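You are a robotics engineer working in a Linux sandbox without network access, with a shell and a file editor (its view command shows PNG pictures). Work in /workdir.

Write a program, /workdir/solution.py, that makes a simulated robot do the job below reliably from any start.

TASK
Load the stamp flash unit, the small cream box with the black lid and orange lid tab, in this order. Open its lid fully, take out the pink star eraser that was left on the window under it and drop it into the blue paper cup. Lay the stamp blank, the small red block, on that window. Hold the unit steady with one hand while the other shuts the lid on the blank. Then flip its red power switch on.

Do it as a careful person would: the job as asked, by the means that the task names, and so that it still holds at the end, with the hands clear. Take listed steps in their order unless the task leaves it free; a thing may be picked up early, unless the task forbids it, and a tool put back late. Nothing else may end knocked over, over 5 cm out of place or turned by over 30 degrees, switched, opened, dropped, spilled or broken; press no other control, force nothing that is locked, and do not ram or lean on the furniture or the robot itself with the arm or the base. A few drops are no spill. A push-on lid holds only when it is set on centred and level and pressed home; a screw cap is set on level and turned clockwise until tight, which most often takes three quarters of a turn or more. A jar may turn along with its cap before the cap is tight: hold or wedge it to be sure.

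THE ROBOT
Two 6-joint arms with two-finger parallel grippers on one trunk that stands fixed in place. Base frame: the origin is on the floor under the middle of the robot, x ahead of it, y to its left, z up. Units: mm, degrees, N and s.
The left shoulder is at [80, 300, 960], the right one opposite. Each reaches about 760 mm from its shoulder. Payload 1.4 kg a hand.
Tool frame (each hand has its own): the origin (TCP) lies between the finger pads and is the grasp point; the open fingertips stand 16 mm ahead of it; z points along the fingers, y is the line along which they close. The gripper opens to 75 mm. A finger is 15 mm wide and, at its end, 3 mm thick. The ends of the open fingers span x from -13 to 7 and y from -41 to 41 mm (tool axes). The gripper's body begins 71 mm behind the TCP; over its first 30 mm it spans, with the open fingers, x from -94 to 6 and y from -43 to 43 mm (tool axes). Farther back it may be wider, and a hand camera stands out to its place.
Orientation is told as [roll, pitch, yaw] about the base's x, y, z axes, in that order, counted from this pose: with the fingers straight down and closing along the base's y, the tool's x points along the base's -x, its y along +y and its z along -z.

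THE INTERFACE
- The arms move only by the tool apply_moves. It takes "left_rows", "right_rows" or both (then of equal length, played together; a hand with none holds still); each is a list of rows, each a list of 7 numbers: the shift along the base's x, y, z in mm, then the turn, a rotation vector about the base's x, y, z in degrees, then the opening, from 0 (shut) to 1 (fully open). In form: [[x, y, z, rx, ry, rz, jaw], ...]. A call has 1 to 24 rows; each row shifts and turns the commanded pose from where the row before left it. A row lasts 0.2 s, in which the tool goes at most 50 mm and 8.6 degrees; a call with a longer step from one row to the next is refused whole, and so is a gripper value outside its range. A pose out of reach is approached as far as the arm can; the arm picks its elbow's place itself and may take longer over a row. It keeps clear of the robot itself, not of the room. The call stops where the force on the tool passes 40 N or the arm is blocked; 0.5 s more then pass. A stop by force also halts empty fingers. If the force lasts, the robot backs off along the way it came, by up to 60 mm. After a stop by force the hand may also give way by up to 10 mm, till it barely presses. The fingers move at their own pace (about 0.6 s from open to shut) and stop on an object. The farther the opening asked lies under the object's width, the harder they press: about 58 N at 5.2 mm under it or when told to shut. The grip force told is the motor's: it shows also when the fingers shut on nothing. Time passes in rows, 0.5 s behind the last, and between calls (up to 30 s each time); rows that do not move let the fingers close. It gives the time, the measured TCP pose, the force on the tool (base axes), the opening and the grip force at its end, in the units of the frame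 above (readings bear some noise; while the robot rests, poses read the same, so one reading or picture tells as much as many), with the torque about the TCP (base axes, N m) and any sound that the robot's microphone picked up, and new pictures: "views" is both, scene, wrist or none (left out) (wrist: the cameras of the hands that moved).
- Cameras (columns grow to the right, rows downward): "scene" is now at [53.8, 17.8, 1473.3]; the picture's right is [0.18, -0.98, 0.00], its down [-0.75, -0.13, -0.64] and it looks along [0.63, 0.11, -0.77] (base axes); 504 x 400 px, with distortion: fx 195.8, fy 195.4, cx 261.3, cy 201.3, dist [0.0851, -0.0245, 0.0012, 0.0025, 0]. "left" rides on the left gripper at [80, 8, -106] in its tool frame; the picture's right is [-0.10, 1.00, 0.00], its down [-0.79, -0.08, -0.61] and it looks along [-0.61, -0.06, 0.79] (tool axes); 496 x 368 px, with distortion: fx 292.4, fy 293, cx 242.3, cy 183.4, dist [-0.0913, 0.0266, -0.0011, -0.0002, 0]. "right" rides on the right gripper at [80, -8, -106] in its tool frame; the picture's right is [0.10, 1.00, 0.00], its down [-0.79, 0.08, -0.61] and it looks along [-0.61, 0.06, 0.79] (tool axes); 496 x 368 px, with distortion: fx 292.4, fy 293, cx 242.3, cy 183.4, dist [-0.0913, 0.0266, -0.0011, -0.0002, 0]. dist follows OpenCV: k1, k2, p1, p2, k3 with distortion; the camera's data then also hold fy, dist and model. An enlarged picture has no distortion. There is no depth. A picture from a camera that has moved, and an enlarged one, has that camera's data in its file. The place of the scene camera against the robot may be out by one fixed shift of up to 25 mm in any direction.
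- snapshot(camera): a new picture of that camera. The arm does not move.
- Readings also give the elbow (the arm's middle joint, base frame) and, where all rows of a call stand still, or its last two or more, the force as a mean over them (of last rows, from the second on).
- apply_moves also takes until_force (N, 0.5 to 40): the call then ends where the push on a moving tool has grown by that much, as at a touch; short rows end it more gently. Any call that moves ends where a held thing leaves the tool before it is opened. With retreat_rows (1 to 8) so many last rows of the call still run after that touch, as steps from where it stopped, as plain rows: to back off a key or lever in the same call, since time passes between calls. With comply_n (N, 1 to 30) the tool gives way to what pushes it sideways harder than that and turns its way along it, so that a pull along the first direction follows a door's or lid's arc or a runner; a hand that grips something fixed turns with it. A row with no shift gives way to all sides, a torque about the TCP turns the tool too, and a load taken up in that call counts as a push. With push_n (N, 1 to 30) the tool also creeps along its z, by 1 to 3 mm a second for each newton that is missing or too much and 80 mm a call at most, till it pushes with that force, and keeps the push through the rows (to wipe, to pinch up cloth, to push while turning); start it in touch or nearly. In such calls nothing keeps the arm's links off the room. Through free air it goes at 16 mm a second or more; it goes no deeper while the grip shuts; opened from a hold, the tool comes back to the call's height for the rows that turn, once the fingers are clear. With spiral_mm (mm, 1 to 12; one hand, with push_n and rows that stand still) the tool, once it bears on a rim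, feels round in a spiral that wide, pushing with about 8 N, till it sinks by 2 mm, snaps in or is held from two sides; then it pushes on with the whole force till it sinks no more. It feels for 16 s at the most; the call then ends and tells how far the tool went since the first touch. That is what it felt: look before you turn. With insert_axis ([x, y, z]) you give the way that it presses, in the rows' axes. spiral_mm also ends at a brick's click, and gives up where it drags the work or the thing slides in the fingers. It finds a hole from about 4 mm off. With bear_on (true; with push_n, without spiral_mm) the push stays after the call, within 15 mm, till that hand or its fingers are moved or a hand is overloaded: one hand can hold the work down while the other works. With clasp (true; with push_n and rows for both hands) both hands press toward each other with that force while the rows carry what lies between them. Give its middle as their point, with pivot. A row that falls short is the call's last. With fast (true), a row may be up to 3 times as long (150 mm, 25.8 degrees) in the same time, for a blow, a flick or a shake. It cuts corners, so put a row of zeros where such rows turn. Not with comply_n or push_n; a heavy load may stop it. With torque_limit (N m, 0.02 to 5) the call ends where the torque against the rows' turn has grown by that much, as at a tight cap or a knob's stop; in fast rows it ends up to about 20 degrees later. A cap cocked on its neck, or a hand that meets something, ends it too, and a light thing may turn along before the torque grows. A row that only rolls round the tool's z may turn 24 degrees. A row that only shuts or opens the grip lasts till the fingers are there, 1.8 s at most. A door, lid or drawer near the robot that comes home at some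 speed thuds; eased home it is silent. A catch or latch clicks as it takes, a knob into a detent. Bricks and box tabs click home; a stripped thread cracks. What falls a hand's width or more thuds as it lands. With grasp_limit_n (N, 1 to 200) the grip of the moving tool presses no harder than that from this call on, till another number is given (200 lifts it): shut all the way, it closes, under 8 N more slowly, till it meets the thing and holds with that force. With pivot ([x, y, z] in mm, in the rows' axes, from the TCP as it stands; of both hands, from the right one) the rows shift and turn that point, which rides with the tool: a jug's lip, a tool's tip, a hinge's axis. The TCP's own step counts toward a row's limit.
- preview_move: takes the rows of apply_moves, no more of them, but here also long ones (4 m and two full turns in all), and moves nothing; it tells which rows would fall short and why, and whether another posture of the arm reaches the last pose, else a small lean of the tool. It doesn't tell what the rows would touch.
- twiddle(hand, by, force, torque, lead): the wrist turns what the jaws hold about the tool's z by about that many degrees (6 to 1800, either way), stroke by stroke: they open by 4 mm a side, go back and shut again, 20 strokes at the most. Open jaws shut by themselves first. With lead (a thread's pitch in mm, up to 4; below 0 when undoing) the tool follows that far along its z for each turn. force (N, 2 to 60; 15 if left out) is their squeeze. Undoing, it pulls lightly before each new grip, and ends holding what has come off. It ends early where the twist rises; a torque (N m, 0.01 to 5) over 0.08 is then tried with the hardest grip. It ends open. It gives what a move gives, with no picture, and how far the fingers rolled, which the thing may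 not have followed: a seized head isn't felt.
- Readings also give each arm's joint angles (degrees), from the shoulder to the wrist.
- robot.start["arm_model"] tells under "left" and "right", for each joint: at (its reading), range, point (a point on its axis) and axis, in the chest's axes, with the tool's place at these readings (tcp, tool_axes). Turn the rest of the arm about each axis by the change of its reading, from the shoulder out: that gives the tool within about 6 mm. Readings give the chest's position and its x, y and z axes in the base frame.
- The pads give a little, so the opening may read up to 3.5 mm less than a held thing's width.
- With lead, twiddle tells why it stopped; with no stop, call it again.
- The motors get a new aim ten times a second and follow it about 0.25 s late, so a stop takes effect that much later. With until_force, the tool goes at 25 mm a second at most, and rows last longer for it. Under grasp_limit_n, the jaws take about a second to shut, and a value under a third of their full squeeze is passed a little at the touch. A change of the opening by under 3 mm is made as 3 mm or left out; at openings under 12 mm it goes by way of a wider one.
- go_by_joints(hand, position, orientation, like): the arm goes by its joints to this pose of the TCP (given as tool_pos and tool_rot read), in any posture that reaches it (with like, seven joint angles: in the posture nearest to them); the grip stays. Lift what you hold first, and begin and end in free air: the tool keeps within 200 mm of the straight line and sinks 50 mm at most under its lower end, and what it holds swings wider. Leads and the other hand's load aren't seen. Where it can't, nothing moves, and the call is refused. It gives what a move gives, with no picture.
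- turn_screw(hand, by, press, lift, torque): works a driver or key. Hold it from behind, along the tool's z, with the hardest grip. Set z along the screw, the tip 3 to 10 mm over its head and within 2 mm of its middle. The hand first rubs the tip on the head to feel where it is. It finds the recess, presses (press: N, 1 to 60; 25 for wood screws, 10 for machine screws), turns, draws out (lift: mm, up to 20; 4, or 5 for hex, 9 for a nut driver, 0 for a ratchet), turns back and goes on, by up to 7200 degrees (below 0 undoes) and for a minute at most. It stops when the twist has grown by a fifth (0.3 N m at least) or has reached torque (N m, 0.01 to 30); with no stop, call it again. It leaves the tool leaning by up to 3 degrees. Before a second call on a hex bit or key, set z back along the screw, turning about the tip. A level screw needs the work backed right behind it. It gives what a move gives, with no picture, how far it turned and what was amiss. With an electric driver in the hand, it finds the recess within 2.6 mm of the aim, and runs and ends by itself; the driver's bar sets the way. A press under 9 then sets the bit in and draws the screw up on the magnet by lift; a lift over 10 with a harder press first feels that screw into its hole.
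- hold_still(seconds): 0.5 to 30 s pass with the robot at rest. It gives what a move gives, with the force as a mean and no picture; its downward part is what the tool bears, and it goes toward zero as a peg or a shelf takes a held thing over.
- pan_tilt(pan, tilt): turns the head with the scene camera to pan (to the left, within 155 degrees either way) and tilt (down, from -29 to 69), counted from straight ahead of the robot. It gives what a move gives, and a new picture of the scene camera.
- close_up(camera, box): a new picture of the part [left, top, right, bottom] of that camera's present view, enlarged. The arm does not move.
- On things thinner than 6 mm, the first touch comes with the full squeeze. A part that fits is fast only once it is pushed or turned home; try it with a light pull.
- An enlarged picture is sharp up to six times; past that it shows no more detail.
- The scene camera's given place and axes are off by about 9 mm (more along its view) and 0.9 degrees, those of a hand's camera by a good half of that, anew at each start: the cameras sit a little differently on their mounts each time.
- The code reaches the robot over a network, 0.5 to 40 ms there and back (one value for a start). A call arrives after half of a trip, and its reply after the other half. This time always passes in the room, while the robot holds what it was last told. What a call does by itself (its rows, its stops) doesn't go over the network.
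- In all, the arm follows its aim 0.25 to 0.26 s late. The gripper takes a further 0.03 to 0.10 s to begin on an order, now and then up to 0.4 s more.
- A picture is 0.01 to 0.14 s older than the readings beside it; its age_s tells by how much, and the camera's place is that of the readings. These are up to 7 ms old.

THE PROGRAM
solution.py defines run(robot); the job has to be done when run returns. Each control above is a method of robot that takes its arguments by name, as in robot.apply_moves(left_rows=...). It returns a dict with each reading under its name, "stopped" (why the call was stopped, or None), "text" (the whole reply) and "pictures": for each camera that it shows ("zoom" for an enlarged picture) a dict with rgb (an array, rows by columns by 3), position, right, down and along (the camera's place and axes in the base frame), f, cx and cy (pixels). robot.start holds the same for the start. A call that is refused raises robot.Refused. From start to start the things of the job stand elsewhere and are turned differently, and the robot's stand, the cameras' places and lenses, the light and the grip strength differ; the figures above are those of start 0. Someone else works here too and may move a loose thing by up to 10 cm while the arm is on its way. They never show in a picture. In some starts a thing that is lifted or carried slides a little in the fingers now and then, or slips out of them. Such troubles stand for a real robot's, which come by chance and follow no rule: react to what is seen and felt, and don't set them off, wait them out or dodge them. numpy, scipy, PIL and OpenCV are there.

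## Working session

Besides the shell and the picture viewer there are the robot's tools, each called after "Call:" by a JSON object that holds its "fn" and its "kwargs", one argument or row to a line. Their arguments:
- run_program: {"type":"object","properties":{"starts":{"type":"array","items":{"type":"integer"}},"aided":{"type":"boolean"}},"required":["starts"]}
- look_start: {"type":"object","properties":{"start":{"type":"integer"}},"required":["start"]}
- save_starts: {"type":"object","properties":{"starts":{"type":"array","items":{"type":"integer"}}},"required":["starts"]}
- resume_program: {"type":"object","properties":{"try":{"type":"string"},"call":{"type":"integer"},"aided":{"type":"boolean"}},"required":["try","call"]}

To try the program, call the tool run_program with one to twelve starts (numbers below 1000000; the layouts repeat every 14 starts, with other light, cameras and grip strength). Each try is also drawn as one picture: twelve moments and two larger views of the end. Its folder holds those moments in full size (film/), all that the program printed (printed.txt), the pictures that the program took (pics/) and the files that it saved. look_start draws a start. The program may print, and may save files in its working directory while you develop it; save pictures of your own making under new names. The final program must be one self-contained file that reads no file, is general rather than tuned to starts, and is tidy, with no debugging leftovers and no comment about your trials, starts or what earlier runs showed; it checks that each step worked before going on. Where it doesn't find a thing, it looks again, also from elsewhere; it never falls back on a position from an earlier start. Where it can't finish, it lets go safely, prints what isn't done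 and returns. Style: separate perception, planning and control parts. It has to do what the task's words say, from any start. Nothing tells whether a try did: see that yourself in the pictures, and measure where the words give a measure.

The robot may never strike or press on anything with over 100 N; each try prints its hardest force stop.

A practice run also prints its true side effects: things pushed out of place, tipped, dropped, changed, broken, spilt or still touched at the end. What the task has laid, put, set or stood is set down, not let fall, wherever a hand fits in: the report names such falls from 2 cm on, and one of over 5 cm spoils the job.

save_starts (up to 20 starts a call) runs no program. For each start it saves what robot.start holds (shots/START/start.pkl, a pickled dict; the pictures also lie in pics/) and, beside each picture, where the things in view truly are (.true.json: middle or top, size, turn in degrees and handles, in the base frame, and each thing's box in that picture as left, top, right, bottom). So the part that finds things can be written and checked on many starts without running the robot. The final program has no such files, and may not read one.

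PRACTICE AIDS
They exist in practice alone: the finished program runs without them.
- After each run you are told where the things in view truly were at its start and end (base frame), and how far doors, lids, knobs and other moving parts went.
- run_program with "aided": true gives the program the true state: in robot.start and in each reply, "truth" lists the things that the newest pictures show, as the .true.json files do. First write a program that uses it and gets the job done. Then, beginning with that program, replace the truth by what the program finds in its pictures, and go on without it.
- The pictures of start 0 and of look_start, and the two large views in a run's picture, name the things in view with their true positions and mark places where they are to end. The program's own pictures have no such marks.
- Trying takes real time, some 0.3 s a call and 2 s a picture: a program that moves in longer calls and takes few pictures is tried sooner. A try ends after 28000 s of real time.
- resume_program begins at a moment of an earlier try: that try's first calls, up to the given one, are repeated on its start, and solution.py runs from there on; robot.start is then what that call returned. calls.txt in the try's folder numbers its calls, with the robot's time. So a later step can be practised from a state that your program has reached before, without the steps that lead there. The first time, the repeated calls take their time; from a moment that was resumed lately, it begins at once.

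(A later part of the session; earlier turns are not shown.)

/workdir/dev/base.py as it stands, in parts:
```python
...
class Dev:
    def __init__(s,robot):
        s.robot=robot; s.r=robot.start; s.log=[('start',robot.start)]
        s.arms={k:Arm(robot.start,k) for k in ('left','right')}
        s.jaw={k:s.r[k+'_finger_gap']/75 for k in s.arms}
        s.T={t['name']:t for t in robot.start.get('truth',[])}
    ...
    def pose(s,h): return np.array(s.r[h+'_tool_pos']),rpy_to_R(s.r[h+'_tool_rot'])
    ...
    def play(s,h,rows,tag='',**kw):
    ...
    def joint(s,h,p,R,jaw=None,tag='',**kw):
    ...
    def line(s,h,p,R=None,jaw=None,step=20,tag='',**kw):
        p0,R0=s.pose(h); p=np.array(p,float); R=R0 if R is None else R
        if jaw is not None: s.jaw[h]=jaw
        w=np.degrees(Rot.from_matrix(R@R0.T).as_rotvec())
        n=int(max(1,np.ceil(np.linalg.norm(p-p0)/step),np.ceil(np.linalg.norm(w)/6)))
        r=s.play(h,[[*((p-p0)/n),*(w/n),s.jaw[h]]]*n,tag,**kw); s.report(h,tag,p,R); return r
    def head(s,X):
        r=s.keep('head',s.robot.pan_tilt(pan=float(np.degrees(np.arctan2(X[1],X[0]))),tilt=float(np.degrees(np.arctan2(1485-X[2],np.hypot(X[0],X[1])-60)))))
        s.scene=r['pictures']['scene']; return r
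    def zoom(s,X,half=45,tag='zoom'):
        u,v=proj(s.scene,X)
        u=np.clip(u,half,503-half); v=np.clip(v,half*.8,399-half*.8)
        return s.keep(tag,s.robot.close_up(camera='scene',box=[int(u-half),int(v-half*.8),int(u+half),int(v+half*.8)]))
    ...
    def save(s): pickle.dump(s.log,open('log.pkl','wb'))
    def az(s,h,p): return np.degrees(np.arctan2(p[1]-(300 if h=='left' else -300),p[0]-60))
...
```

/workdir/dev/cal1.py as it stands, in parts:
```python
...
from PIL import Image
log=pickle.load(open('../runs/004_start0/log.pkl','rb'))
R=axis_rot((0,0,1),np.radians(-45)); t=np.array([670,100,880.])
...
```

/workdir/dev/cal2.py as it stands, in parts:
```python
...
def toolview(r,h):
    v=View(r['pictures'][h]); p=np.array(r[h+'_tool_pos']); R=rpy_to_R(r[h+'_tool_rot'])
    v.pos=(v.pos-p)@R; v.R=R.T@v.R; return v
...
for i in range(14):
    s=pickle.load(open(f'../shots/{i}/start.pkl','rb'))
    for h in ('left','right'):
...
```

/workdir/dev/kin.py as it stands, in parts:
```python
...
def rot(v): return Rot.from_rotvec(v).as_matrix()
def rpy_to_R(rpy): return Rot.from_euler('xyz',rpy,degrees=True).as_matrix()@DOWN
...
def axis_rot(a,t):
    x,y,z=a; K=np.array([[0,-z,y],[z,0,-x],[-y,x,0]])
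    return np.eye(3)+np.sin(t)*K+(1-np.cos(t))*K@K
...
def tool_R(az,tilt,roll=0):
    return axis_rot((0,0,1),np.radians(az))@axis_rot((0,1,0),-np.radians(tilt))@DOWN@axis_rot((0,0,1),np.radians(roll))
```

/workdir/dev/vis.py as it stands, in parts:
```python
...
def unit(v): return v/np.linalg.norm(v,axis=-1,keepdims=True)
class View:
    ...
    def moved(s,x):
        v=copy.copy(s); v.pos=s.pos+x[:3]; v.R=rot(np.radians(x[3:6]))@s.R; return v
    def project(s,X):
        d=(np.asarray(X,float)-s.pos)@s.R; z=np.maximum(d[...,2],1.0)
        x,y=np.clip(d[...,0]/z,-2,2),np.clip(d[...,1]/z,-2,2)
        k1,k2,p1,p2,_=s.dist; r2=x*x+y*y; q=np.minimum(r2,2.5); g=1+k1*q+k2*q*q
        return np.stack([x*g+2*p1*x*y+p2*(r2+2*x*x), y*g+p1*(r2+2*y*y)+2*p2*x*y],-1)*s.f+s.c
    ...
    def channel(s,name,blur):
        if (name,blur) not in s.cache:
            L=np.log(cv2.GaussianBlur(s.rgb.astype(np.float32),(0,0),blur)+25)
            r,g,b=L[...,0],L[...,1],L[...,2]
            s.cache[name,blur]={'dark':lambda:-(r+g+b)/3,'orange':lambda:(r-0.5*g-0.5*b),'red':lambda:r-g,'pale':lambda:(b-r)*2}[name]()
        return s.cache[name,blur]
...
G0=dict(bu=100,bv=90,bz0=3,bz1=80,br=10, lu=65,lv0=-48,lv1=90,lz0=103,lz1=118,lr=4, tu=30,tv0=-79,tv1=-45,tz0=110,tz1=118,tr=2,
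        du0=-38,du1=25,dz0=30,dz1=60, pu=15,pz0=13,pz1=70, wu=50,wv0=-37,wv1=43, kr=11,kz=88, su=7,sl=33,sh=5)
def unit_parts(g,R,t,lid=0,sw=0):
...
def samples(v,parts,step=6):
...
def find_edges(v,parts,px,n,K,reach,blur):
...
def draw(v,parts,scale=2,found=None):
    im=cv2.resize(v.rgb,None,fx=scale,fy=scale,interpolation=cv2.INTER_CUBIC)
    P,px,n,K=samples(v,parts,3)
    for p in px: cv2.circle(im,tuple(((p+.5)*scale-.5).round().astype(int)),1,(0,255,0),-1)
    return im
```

View /tmp/a.png

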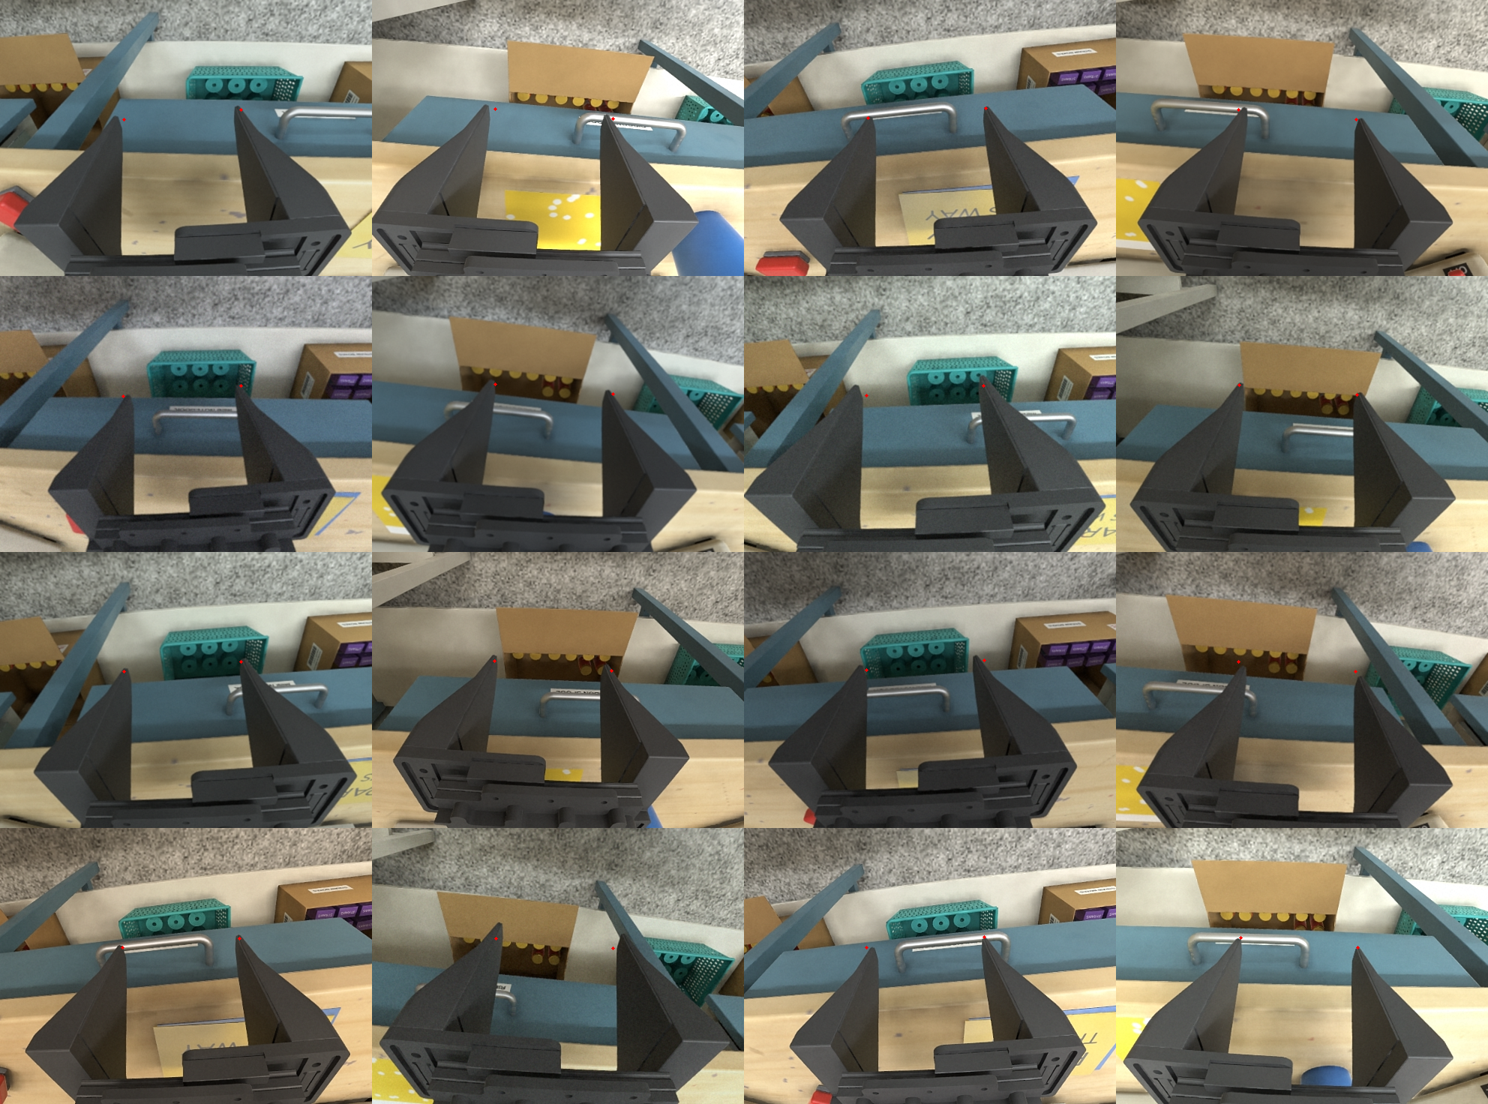

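```bash
cd /workdir/dev; cat >> vis.py <<'EOF'
class Wire:
    """outline given as segments; inside is a point on the inner side"""
    def __init__(s,name,segs,inside,shade):
        s.name,s.shade=name,shade; s.segs=np.array(segs,float); s.inside=np.array(inside,float); s.R=np.eye(3); s.c=np.zeros(3)
    def outline(s,eye,step):
        P=[];N=[];T=[]
        for a,b in s.segs:
            m=max(2,int(np.linalg.norm(b-a)/step*3)); t=unit(b-a); n=unit(np.cross(t,a-eye)); n*=-np.sign(n@(s.inside-a))
            P.append(a+np.outer((np.arange(m)+.5)/m,b-a)); N.append(np.tile(n,(m,1))); T.append(np.tile(t,(m,1)))
        return np.vstack(P),np.vstack(N),np.vstack(T)
    def hides(s,eye,P): return np.zeros(len(P),bool)
F0=dict(t0=0.3,t1=1.6,a1=2.2,az=14,k1y=6,k1z=-11.4,k2y=23,k2z=-52,b0x=-8,b0z=11,b1x=-40,b1z=-22,x=6.5,b0y=0,b1y=0)
def finger_parts(f,gap):
    out=[]
    for sg in (-1,1):
        Y=lambda x,y,z:(x,sg*(gap/2+y),z); x=f['x']
        segs=[(Y(x,f['t0'],16),Y(x,f['t1'],16)),(Y(x,f['a1'],14),Y(x,f['k1y'],f['k1z'])),(Y(x,f['k1y'],f['k1z']),Y(x,f['k2y'],f['k2z']))]
        if gap>40: segs.append((Y(f['b0x'],f['b0y'],f['b0z']),Y(f['b1x'],f['b1y'],f['b1z'])))
        out.append(Wire('finger',segs,Y(x,1,-20),'dark'))
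    return out
def solve(build,x,x0,sigma,local,K,q,n,w,soft):
    def res(x):
        v,parts=build(x); R=np.array([p.R for p in parts])[K]; c=np.array([p.c for p in parts])[K]
        return ((v.project(np.einsum('nij,nj->ni',R,local)+c)-q)*n).sum(1)
    r=res(x); J=np.stack([(res(x+d)-r)/d.sum() for d in np.diag(sigma*0.01)],1); dx=np.zeros(len(x))
    for it in range(6):
        e=r+J@dx; W=w/(1+(e/(soft*(3 if it==0 else 1)))**2)**(1 if it<2 else 2)
        H=J.T@(J*W[:,None])+np.diag(sigma**-2.0)
        dx=-np.linalg.solve(H,J.T@(W*r)+(x-x0)/sigma**2)
    return x+dx,r+J@dx,H
def visible(v,parts,step):
    P,px,n,K=samples(v,parts,step)
    R=np.array([p.R for p in parts])[K]; c=np.array([p.c for p in parts])[K]
    return np.einsum('nji,nj->ni',R,P-c),px,n,K
def shifts(v,parts,px,n,K,reach,count=3):
    st=max(1,reach//20); blur=1.5*st; g=np.arange(-reach,reach+1,st); S=np.zeros((len(g),len(g)))
    pad=reach+2; free=np.pad(v.free,pad)
    for k in np.unique(K):
        gy,gx=[np.pad(a,pad)*free*blur*4 for a in np.gradient(v.channel(parts[k].shade,blur))]
        for (a,b),(nx,ny) in zip(px[K==k].round().astype(int)+pad,n[K==k]):
            win=np.s_[b-reach:b+reach+1:st,a-reach:a+reach+1:st]
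            d=-(gx[win]*nx+gy[win]*ny); side=np.abs(gx[win]*ny-gy[win]*nx)
            S+=np.clip((np.abs(d)*0.7 if parts[k].shade=='pale' else d)-side,0,0.4)
    out=[]
    for _ in range(count):
        i,j=np.unravel_index(S.argmax(),S.shape); out.append(np.array([g[j],g[i]],float)); S[max(0,i-4):i+5,max(0,j-4):j+5]=0
    return out
def refine(build,x,x0,sigma,step,plan=((10,2),(6,1.2),(4,0.8),(3,0.8))):
    for reach,blur in plan:
        v,parts=build(x); L,px,n,K=visible(v,parts,step)
        if len(K)<5: return x,0,0,None
        off,st=find_edges(v,parts,px,n,K,reach,blur)
        w=np.clip(st/0.15,0,1)*(st>0.03)*np.array([0.3 if p.shade=='pale' else 1 for p in parts])[K]
        x,e,H=solve(build,x,x0,sigma,L,K,px+n*off[:,None],n,w*0.25,reach/3)
    seen=v.free[px[:,1].round().astype(int),px[:,0].round().astype(int)]
    good=(np.abs(e)<1.2)&(st>0.05)
    return x,(w*np.exp(-e**2/2)).sum(),good[seen].mean() if seen.any() else 0,dict(H=H,L=L,K=K,q=px+n*off[:,None],n=n,w=w,e=e)
def fit(build,sigma,reach,step=6,x0=None):
    sigma=np.array(sigma,float); x0=np.zeros(len(sigma)) if x0 is None else np.array(x0,float)
    v,parts=build(x0); L,px,n,K=visible(v,parts,step); best=None
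    for s in shifts(v,parts,px,n,K,reach):
        x=solve(build,x0,x0,sigma,L,K,px+s,n,np.full(len(K),0.01),30)[0]
        c=refine(build,x,x0,sigma,step,((14,2.5),(10,2),(6,1.2),(4,0.8),(3,0.8)))
        if best is None or c[1]>best[1]: best=c
    return best
def toolview(r,h):
    v=View(r['pictures'][h]); p=np.array(r[h+'_tool_pos']); R=rpy_to_R(r[h+'_tool_rot'])
    v.pos=(v.pos-p)@R; v.R=R.T@v.R; return v
def finger_mask(v,gap):
    m=np.zeros((v.h,v.w),np.uint8)
    for sg in (-1,1):
        pts=np.array([(6.5,0,16),(6.5,2,16),(6.5,6,-11),(6.5,23,-52),(6.5,24,-72),(-70,0,-72),(-60,0,-42),(-6,0,14)],float)
        pts[:,1]=sg*(pts[:,1]+gap/2); cv2.fillPoly(m,[v.project(pts).round().astype(np.int32)],1)
    cv2.fillPoly(m,[v.project([(6.5,-62,-60),(6.5,62,-60),(6.5,62,-120),(6.5,-62,-120)]).round().astype(np.int32)],1)
    return cv2.dilate(m,np.ones((9,9),np.uint8))==0
EOF
cat > cal3.py <<'EOF'
from vis import *
import pickle,time
from PIL import Image
from scipy.optimize import least_squares
log=pickle.load(open('../runs/004_start0/log.pkl','rb'))
obs=[]
for i,(tag,r) in enumerate(log):
    for h in ('left','right'):
        if h in r.get('pictures',{}) and i>0:
            if h+'_tool_pos' not in r: r={**log[i-1][1],'pictures':r['pictures']}
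            obs.append((h,toolview(r,h),r[h+'_finger_gap']))
for i in range(1,14):
    s=pickle.load(open(f'../shots/{i}/start.pkl','rb'))
    for h in ('left','right'): obs.append((f'{h}{i}',toolview(s,h),75))
f=dict(F0); sig=np.array([4,4,4,.4,.4,.4])
X={}
for rnd in range(3):
    data=[]
    for k,v,gap in obs:
        if gap<40 and k not in X: continue
        b=lambda x:(v.moved(x),finger_parts(f,gap))
        x,sc,fr,D=fit(b,sig,30) if rnd==0 else refine(b,X[k],np.zeros(6),sig,6,((4,.8),(3,.8)))
        if gap>40: X[k]=x
        data.append((k,v,gap,D))
        if rnd==2: print(k,gap,x.round(1),round(sc),round(fr,2),np.median(np.abs(D['e'])).round(2))
    keys=['a1','k1y','k1z','k2y','b0x','b1x','t1','x','b0y','b1y']; names=list(X)
    def res(z):
        g=dict(f); g.update(zip(keys,z)); out=[]
        for k,v,gap,D in data:
            x=z[len(keys)+6*names.index(k):][:6]; vv=v.moved(x)
            segs=np.concatenate([p.segs for p in finger_parts(g,gap)]); old=np.concatenate([p.segs for p in finger_parts(f,gap)])
            if 'si' not in D:
                d=old[:,1]-old[:,0]; t=np.clip(((D['L'][:,None]-old[:,0])*d).sum(2)/(d*d).sum(1),0,1)
                D['si']=np.linalg.norm(old[:,0]+t[...,None]*d-D['L'][:,None],axis=2).argmin(1); D['t']=t[np.arange(len(t)),D['si']][:,None]
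            P=segs[D['si'],0]*(1-D['t'])+segs[D['si'],1]*D['t']
            out.append(((vv.project(P)-D['q'])*D['n']).sum(1)*np.sqrt(D['w'])*0.5)
        out.append((z[len(keys):].reshape(-1,6)/sig).ravel()*0.5); out.append((z[:len(keys)]-[F0[k] for k in keys])/np.array([2,2,5,3,5,8,.2,.05,.05,.3]))
        return np.concatenate(out)
    z=least_squares(res,np.r_[[f[k] for k in keys],np.concatenate([X[k] for k in names])],loss='soft_l1',f_scale=0.3,max_nfev=8).x
    f.update(zip(keys,z)); X={k:z[len(keys)+6*i:][:6] for i,k in enumerate(names)}
    print({k:round(float(a),2) for k,a in f.items()})
print(np.mean(list(X.values()),0).round(2),np.std(list(X.values()),0).round(2))
ims=[]
for k,v,gap in obs[:1]+obs[3:5]+obs[7:10]:
    vv=v.moved(X[k]); im=draw(vv,finger_parts(f,gap),1); im[finger_mask(vv,gap)]//=2; ims.append(im)
Image.fromarray(np.vstack([np.hstack(ims[k:k+3]) for k in range(0,6,3)])).save('/tmp/a.png')
EOF
time python3 cal3.py
```

```text
Traceback (most recent call last):
  File "/workdir/dev/cal3.py", line 11, in <module>
    obs.append((h,toolview(r,h),r[h+'_finger_gap']))
                  ~~~~~~~~^^^^^
  File "/workdir/dev/vis.py", line 184, in toolview
    v=View(r['pictures'][h]); p=np.array(r[h+'_tool_pos']); R=rpy_to_R(r[h+'_tool_rot'])
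                                         ~^^^^^^^^^^^^^^^
KeyError: 'left_tool_pos'

real	0m0.830s
user	0m0.745s
sys	0m0.105s
```

View /tmp/a.png

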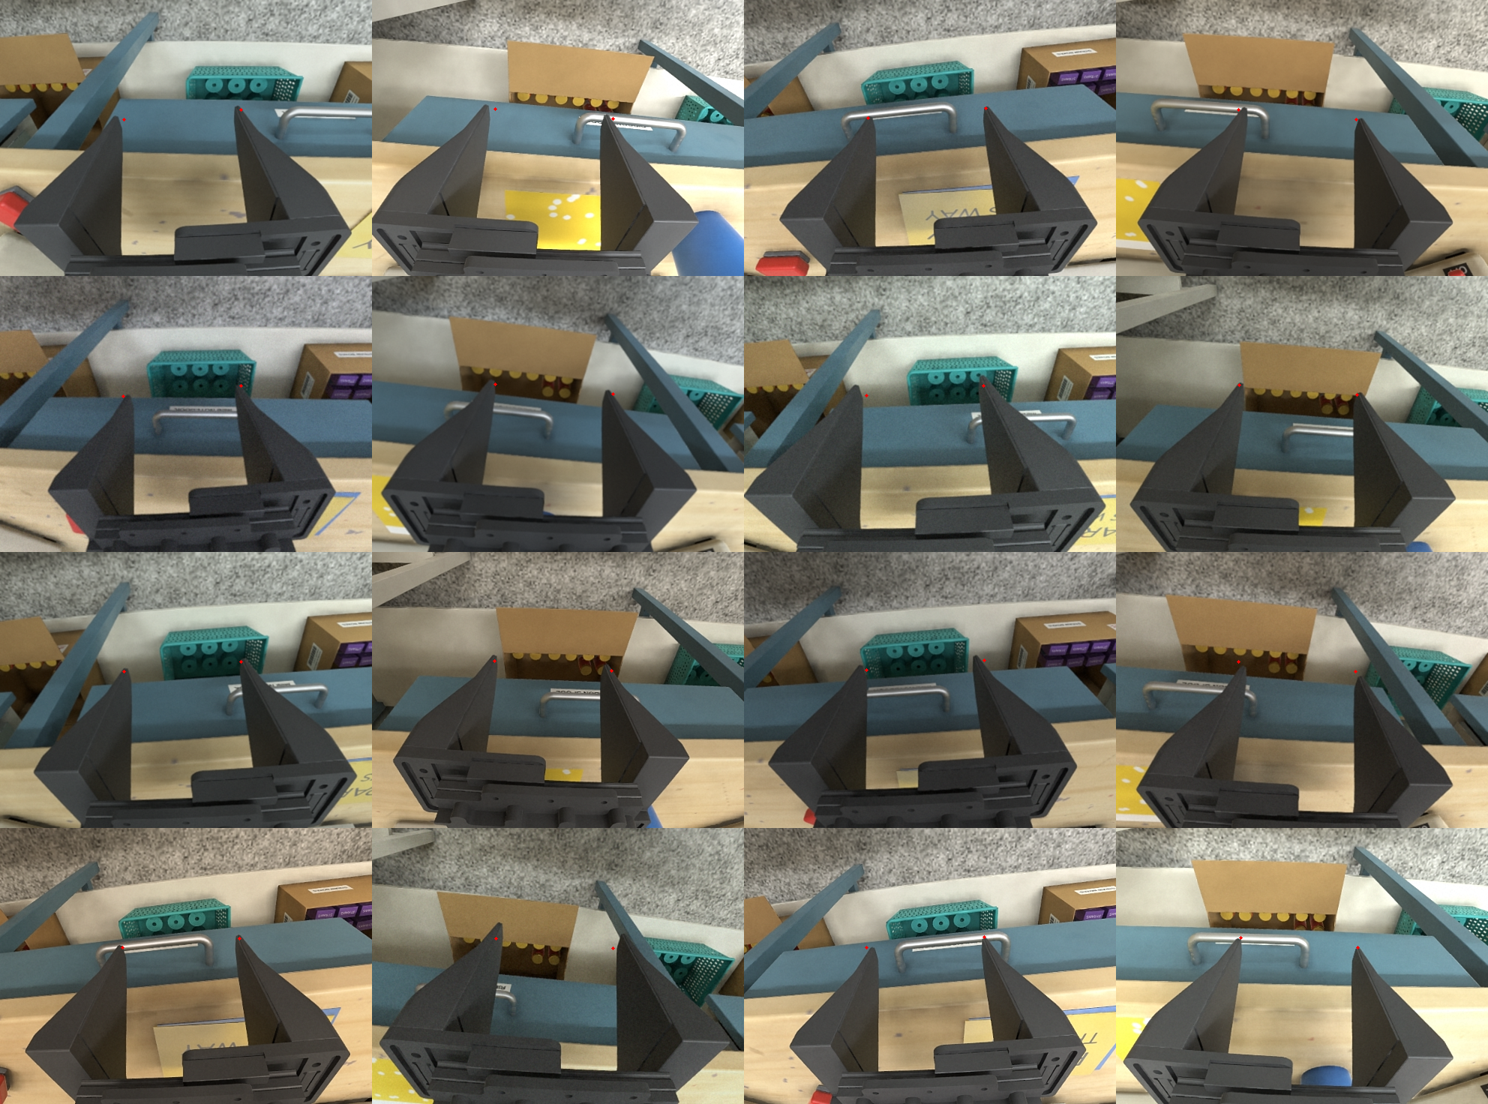

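```bash
cd /workdir/dev; python3 - <<'EOF'
s=open('cal3.py').read()
s=s.replace("    for h in ('left','right'):\n        if h in r.get","    if 'left_tool_pos' in r: last=r\n    for h in ('left','right'):\n        if h in r.get").replace("log[i-1][1]","last")
s=s.replace("f=dict(F0);","obs=obs[1:7]+obs[:1]+obs[7:]\nf=dict(F0);").replace("obs[:1]+obs[3:5]+obs[7:10]","obs[2:4]+obs[6:10]")
open('cal3.py','w').write(s)
EOF
time python3 cal3.py
```

```text
{'t0': 0.3, 't1': 1.6, 'a1': 1.79, 'az': 14.0, 'k1y': 6.0, 'k1z': -9.69, 'k2y': 23.38, 'k2z': -52.0, 'b0x': -13.76, 'b0z': 11.0, 'b1x': -38.5, 'b1z': -22.0, 'x': 6.5, 'b0y': -0.42, 'b1y': 0.31}
{'t0': 0.3, 't1': 1.6, 'a1': 1.89, 'az': 14.0, 'k1y': 6.11, 'k1z': -9.63, 'k2y': 23.43, 'k2z': -52.0, 'b0x': -13.98, 'b0z': 11.0, 'b1x': -38.71, 'b1z': -22.0, 'x': 6.5, 'b0y': -0.21, 'b1y': 0.51}
left 74.9 [-4.8  3.6  5.4  0.2  0.  -0.2] 103 0.96 0.2
left 74.9 [-5.2  3.5  5.7  0.2  0.  -0.2] 103 0.95 0.18
left 74.9 [-4.6  3.2  5.8  0.2  0.  -0.2] 104 0.96 0.21
right 75.0 [-2.8  4.6  3.  -0.4 -0.   0. ] 107 0.97 0.15
right 75.0 [-2.7  4.5  3.4 -0.4 -0.   0.1] 106 0.96 0.16
right 75.0 [-2.8  4.8  3.3 -0.4 -0.1  0. ] 102 0.95 0.21
left 0.0 [-1.4  4.4  0.9  0.3 -0.  -0.1] 67 1.0 0.26
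left1 75 [-0.3 -0.5  0.3  0.1  0.1 -0. ] 102 0.96 0.11
right1 75 [-0.8 -2.5  0.3  0.4  0.1 -0.1] 102 0.96 0.2
left2 75 [ 5.1 -0.4 -6.4 -0.1 -0.   0.1] 95 0.9 0.16
right2 75 [-1.   2.5 -1.7 -0.2  0.2  0. ] 90 0.89 0.29
left3 75 [-9.8  3.   7.1  0.1 -0.1 -0.2] 62 0.6 0.38
right3 75 [-2.1 -1.4  2.5 -0.1  0.   0.1] 104 0.98 0.16
left4 75 [-1.9 -1.   1.   0.1  0.1 -0. ] 86 0.81 0.28
right4 75 [ 0.8  1.4 -6.8 -0.2  0.   0.1] 95 0.9 0.21
left5 75 [-1.3  4.5 -2.8 -0.2  0.1 -0.1] 105 0.98 0.14
right5 75 [ 2.4 -2.7  3.9  0.2  0.   0.1] 81 0.76 0.23
left6 75 [-2.4  0.8  2.1 -0.2  0.1  0.1] 104 0.97 0.14
right6 75 [-10.8  -2.6   2.9   0.2  -0.3   0. ] 79 0.75 0.28
left7 75 [ 4.3 -1.4 -3.3  0.1 -0.   0. ] 105 0.98 0.11
right7 75 [-0.8  0.9  4.5  0.1  0.1  0. ] 103 0.96 0.18
left8 75 [ 2.4  2.6 -4.2 -0.   0.1 -0.1] 72 0.68 0.29
right8 75 [ 0.5 -1.6  7.4  0.4  0.3 -0. ] 99 0.96 0.31
left9 75 [ 2.3  0.7 -1.5 -0.4  0.1  0.2] 89 0.85 0.24
right9 75 [ 0.2 -0.   6.2  0.3 -0.  -0.1] 96 0.93 0.23
left10 75 [ 3.  -3.2 -1.2 -0.1  0.2  0.2] 106 0.98 0.14
right10 75 [-2.2 -5.2  3.3  0.1 -0.   0.1] 89 0.87 0.18
left11 75 [-3.3  2.2  9.8 -0.2 -0.   0. ] 100 0.96 0.14
right11 75 [-3.8  2.4  8.7 -0.2  0.2  0. ] 101 0.96 0.24
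left12 75 [ 3.7 -2.  -3.7  0.2  0.2  0. ] 95 0.9 0.21
right12 75 [-5.   5.   4.9 -0.3  0.1 -0. ] 84 0.77 0.19
left13 75 [-3.3 -0.2  7.9  0.3 -0.  -0.1] 79 0.76 0.27
right13 75 [-4.9 -1.7  3.1  0.1  0.1  0.1] 101 0.96 0.22
{'t0': 0.3, 't1': 1.6, 'a1': 1.87, 'az': 14.0, 'k1y': 6.08, 'k1z': -9.61, 'k2y': 23.4, 'k2z': -52.0, 'b0x': -13.72, 'b0z': 11.0, 'b1x': -38.58, 'b1z': -22.0, 'x': 6.5, 'b0y': -0.27, 'b1y': 0.48}
[-1.38  0.37  1.92  0.03  0.09  0.04] [3.79 2.53 4.74 0.34 0.23 0.12]
real	0m16.517s
user	0m20.733s
sys	0m0.336s
```

View /tmp/a.png

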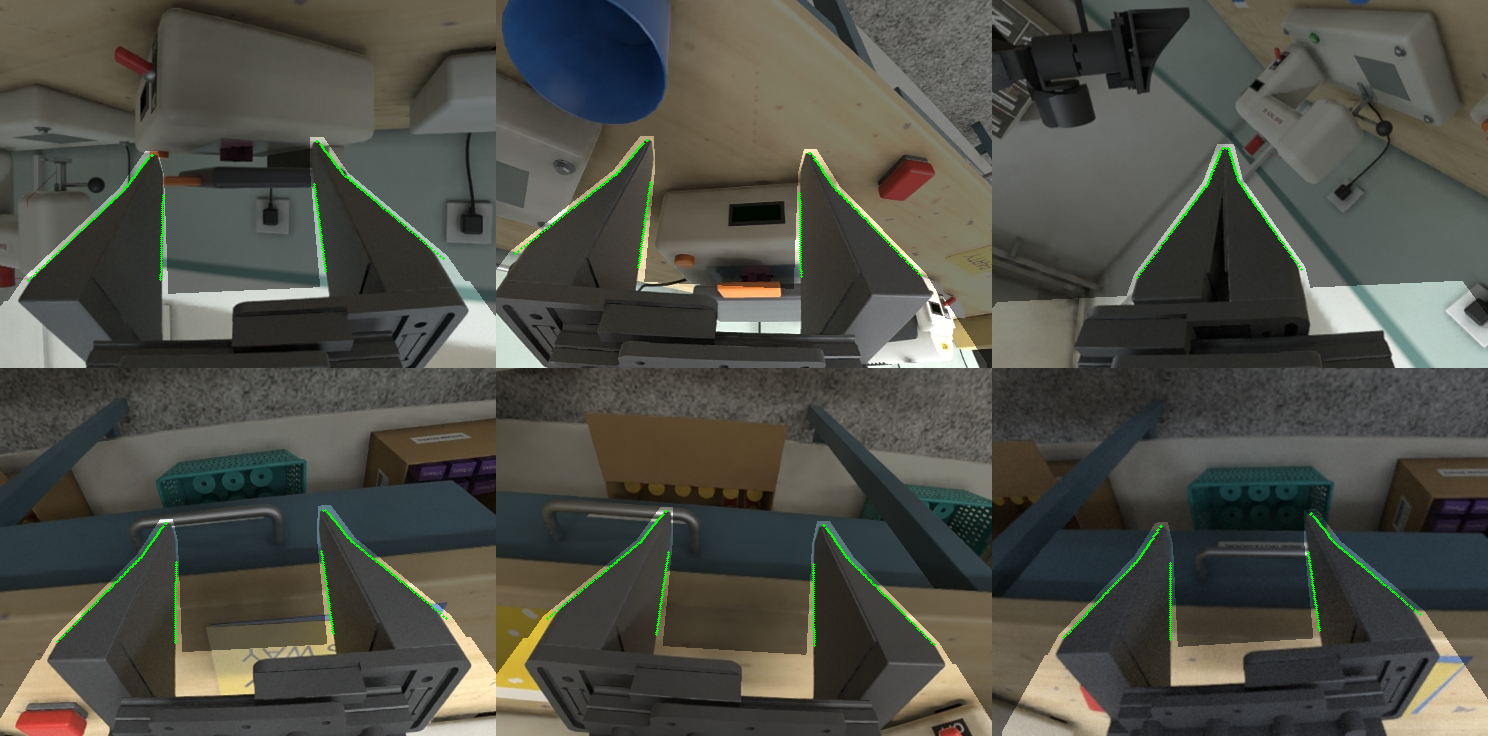

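```bash
cd /workdir/dev; sed -i "s/np.array(\[2,2,5,3,5,8,.2,.05,.05,.3\])/np.array([2,2,5,3,5,8,1,.05,2,2])/; s/'b0y','b1y'\]; names/'b0y','b1y']; names/; s/\*np.sqrt(D\['w'\])\*0.5)/*np.sqrt(D['w'])*(0.5 if gap>40 else 1.5))/; s/if rnd==2: print/if rnd==2 and len(k)<6 and not k[-1].isdigit(): print/" cal3.py; python3 cal3.py | tail -9
cat > cal4.py <<'EOF'
from vis import *
import pickle,time,sys
from PIL import Image
from scipy.optimize import least_squares
F=dict(t0=0.3,t1=2,a1=2.3,az=14,k1y=6.6,k1z=-9.6,k2y=23.8,k2z=-52,b0x=-13.5,b0z=11,b1x=-38.5,b1z=-22,x=6.5,b0y=0.4,b1y=1.2)
log=pickle.load(open('../runs/004_start0/log.pkl','rb'))
R=axis_rot((0,0,1),np.radians(-45)); t=np.array([670,100,880.])
obs=[]
for i,(tag,r) in enumerate(log):
    for c,p in r.get('pictures',{}).items():
        if tag=='look':
            tv=toolview(r,c); x=fit(lambda x:(tv.moved(x),finger_parts(F,75)),[4,4,4,.4,.4,.4],30)[0]; tv=tv.moved(x); tv.free=finger_mask(tv,75)
            obs.append((c,tv,np.array(r[c+'_tool_pos']),rpy_to_R(r[c+'_tool_rot'])))
        elif i==2: obs.append((c,View(p),None,None))
p=__import__('json').load(open('../runs/003_start0/pics/002_zoom.json')); p['rgb']=np.array(Image.open('../runs/003_start0/pics/002_zoom.png').convert('RGB')); obs.append(('zoom',View(p),None,None))
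def place(o,x):
    c,tv,p,Rt=o
    if p is None: return tv.moved(x)
    Rt=rot(np.radians(x[3:]))@Rt; v=copy.copy(tv); v.pos=p+x[:3]+Rt@tv.pos; v.R=Rt@tv.R; return v
g=dict(G0); X=[None]*len(obs)
SIG=lambda o: np.array([15,15,15,1,1,1.]) if o[2] is None else np.array([10,10,10,4,4,4.])
for rnd in range(5):
    data=[]
    for i,o in enumerate(obs):
        parts=unit_parts(g,R,t); b=lambda x:(place(o,x),parts); t0=time.time()
        x,sc,fr,D=fit(b,SIG(o),60) if rnd<2 else refine(b,X[i],np.zeros(6),SIG(o),4,((6,.8),(5,.8)))
        if rnd<2: x,sc,fr,D=refine(b,x,np.zeros(6),SIG(o),4,((8,1),))
        X[i]=x; data.append(D)
        if rnd in (0,4): print(o[0],x.round(1),round(sc),round(fr,2),np.median(np.abs(D['e'])).round(2),round(time.time()-t0,2))
    keys=[k for k in g if k not in ('bu','bv','bz1','tv1','br','lr','tr')]
    P0=unit_parts(g,R,t)
    def res(z):
        gg=dict(g); gg.update(zip(keys,z)); P1=unit_parts(gg,R,t); out=[]
        Rr=np.array([p.R for p in P1]); c=np.array([p.c for p in P1]); sc=np.array([a.half/b.half for a,b in zip(P1,P0)])
        for i,(o,D) in enumerate(zip(obs,data)):
            K=D['K']; x=z[len(keys)+6*i:][:6]
            out.append(((place(o,x).project(np.einsum('nij,nj->ni',Rr[K],D['L']*sc[K])+c[K])-D['q'])*D['n']).sum(1)*np.sqrt(D['w']))
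            out.append(x/SIG(o))
        out.append((z[:len(keys)]-[G0[k] for k in keys])/5)
        return np.concatenate(out)
    z=least_squares(res,np.r_[[g[k] for k in keys],np.concatenate(X)],loss='cauchy',f_scale=[2,2,1,.6,.5][rnd],max_nfev=10).x
    g.update(zip(keys,z)); X=list(z[len(keys):].reshape(-1,6))
print({k:round(float(a),1) for k,a in g.items()})
ims=[cv2.resize(draw(place(o,x),unit_parts(g,R,t),1),(496,368)) for o,x in zip(obs,X)]
Image.fromarray(np.vstack([np.hstack(ims[:4]),np.hstack(ims[4:8])])).save('/tmp/a.png')
EOF
time python3 cal4.py
```

```text
left 74.9 [-4.6  3.6  4.3  0.2  0.1 -0.2] 107 0.95 0.15
left 74.9 [-5.   3.5  4.6  0.3  0.1 -0.2] 108 0.96 0.12
left 74.9 [-4.4  3.2  4.6  0.3  0.1 -0.2] 109 0.97 0.14
right 75.0 [-2.6  4.6  1.8 -0.4  0.   0.1] 111 0.98 0.13
right 75.0 [-2.6  4.6  2.2 -0.5  0.   0.1] 109 0.97 0.14
right 75.0 [-2.6  4.8  2.1 -0.4  0.   0.1] 107 0.96 0.17
left 0.0 [-1.3  4.4  0.2  0.3  0.1 -0.1] 69 1.0 0.22
{'t0': 0.3, 't1': 1.6, 'a1': 1.91, 'az': 14.0, 'k1y': 6.25, 'k1z': -10.47, 'k2y': 23.24, 'k2z': -52.0, 'b0x': -8.36, 'b0z': 11.0, 'b1x': -39.09, 'b1z': -22.0, 'x': 6.53, 'b0y': -1.15, 'b1y': 0.79}
[-1.11  0.29  0.78  0.01  0.11  0.02] [3.74 2.62 4.51 0.28 0.12 0.14]
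zoom [-11.2 -25.2   3.9   0.3  -0.8  -0.2] 169 0.63 0.72 0.18
left [ 3.5 -2.9 29.9 -4.3 -2.8  2.1] 139 0.51 1.3 0.17
left [-14.8   0.3 -12.4  -2.8   2.9   0.9] 143 0.49 1.43 0.16
left [-15.9   8.3  -3.9  -4.4   3.5  -0.6] 171 0.48 1.46 0.16
right [-17.5  15.8 -10.2  10.6 -12.8   1.6] 75 0.18 4.02 0.16
right [ 7.5 -7.2 15.8 -0.8 -0.8  1.3] 178 0.54 1.19 0.16
right [ -4.2 -16.1  -5.1  -4.6   4.2   1. ] 189 0.48 2.01 0.17
zoom [ -9.3 -26.2   7.    0.5  -0.6  -0.4] 182 0.65 0.65 0.19
zoom [ -8.3 -12.3   2.5  -0.2  -0.8  -0.9] 265 0.95 0.26 0.01
left [ 1.9 -1.6 23.7 -5.9 -4.3  2.6] 202 0.82 0.38 0.01
left [-15.8   1.8 -16.6  -4.2   1.9   1.2] 200 0.76 0.43 0.01
left [-13.7   4.1  -6.1  -4.5   2.1  -0.3] 206 0.66 0.69 0.01
right [ -7.4 -10.5 -15.7  -3.5   5.5   0.6] 95 0.72 3.68 0.01
right [ 8.7 -3.6 14.8 -0.3 -0.8  0.6] 248 0.8 0.32 0.01
right [  1.9 -11.   -9.   -2.9   2.9   1. ] 203 0.61 1.22 0.01
zoom [ -7.1 -12.7   4.6  -0.2  -0.7  -0.9] 272 0.93 0.28 0.01
{'bu': 100.0, 'bv': 90.0, 'bz0': 6.3, 'bz1': 80.0, 'br': 10.0, 'lu': 64.1, 'lv0': -44.3, 'lv1': 89.1, 'lz0': 103.6, 'lz1': 119.5, 'lr': 4.0, 'tu': 31.0, 'tv0': -75.1, 'tv1': -45.0, 'tz0': 109.6, 'tz1': 119.7, 'tr': 2.0, 'du0': -38.7, 'du1': 18.3, 'dz0': 32.8, 'dz1': 57.8, 'pu': 12.5, 'pz0': 17.3, 'pz1': 67.0, 'wu': 54.6, 'wv0': -34.9, 'wv1': 44.7, 'kr': 10.2, 'kz': 87.0, 'su': 6.7, 'sl': 26.9, 'sh': 3.4}
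real	0m7.780s
user	0m11.155s
sys	0m0.167s
```

View /tmp/a.png

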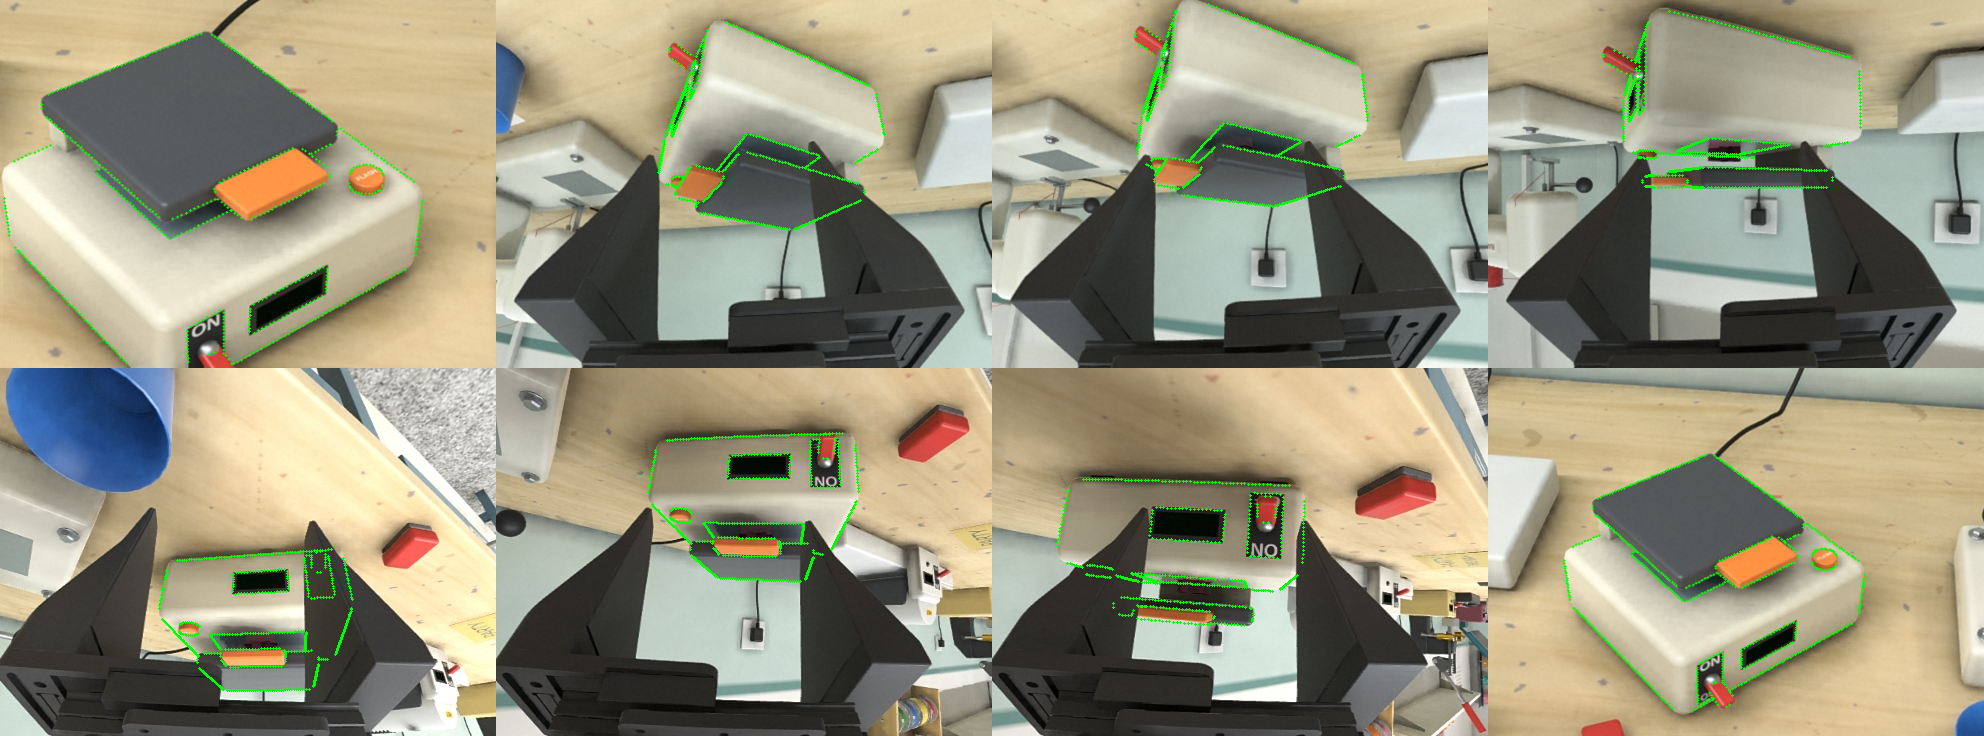

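```bash
cd /workdir/dev; cat > e2.py <<'EOF'
def experiment(d):
    U=np.array(d.T['stamp flash unit']['centre']); U[2]=880
    Ru=axis_rot((0,0,1),np.radians(-45)); W=lambda u,v,z: U+Ru@np.array([u,v,z],float)
    d.head(U+[0,0,80])
    d.zoom(U+[0,0,55],44*d.scene['f']/196)
    for h,y in (('left',300),('right',-300)):
        p,R=d.pose(h)
        d.line(h,p+[0,0,90],tag='up')
        d.joint(h,[420,y,1100],tool_R(0,45),tag='ready')
    def look(h,n=2): d.play(h,[[0,0,0,0,0,0,1]]*n,tag='look',views='wrist')
    for h,y,L in (('left',300,((-150,-50,165,38),(-160,-40,130,50),(-170,-10,150,45))),('right',-300,((-20,-200,150,40),(-50,-180,110,45),(20,-190,170,45)))):
        for k,(u,v,z,t) in enumerate(L):
            p=W(u,v,z); d.joint(h,p,tool_R(d.az(h,p),t),tag='look',views='wrist'); look(h)
            if k==0:
                look(h,6)
                for s in ([0,0,20],[0,0,-20],[-20,0,0],[20,0,0],[0,20,0],[0,-20,0]):
                    d.play(h,[[*np.array(s)/4,0,0,0,1]]*4+[[0,0,0,0,0,0,1]]*2,tag='look',views='wrist')
        d.joint(h,[420,y,1100],tool_R(0,45),tag='ready')
EOF
cat kin.py base.py e2.py > ../solution.py
```

```text
(no output)
```

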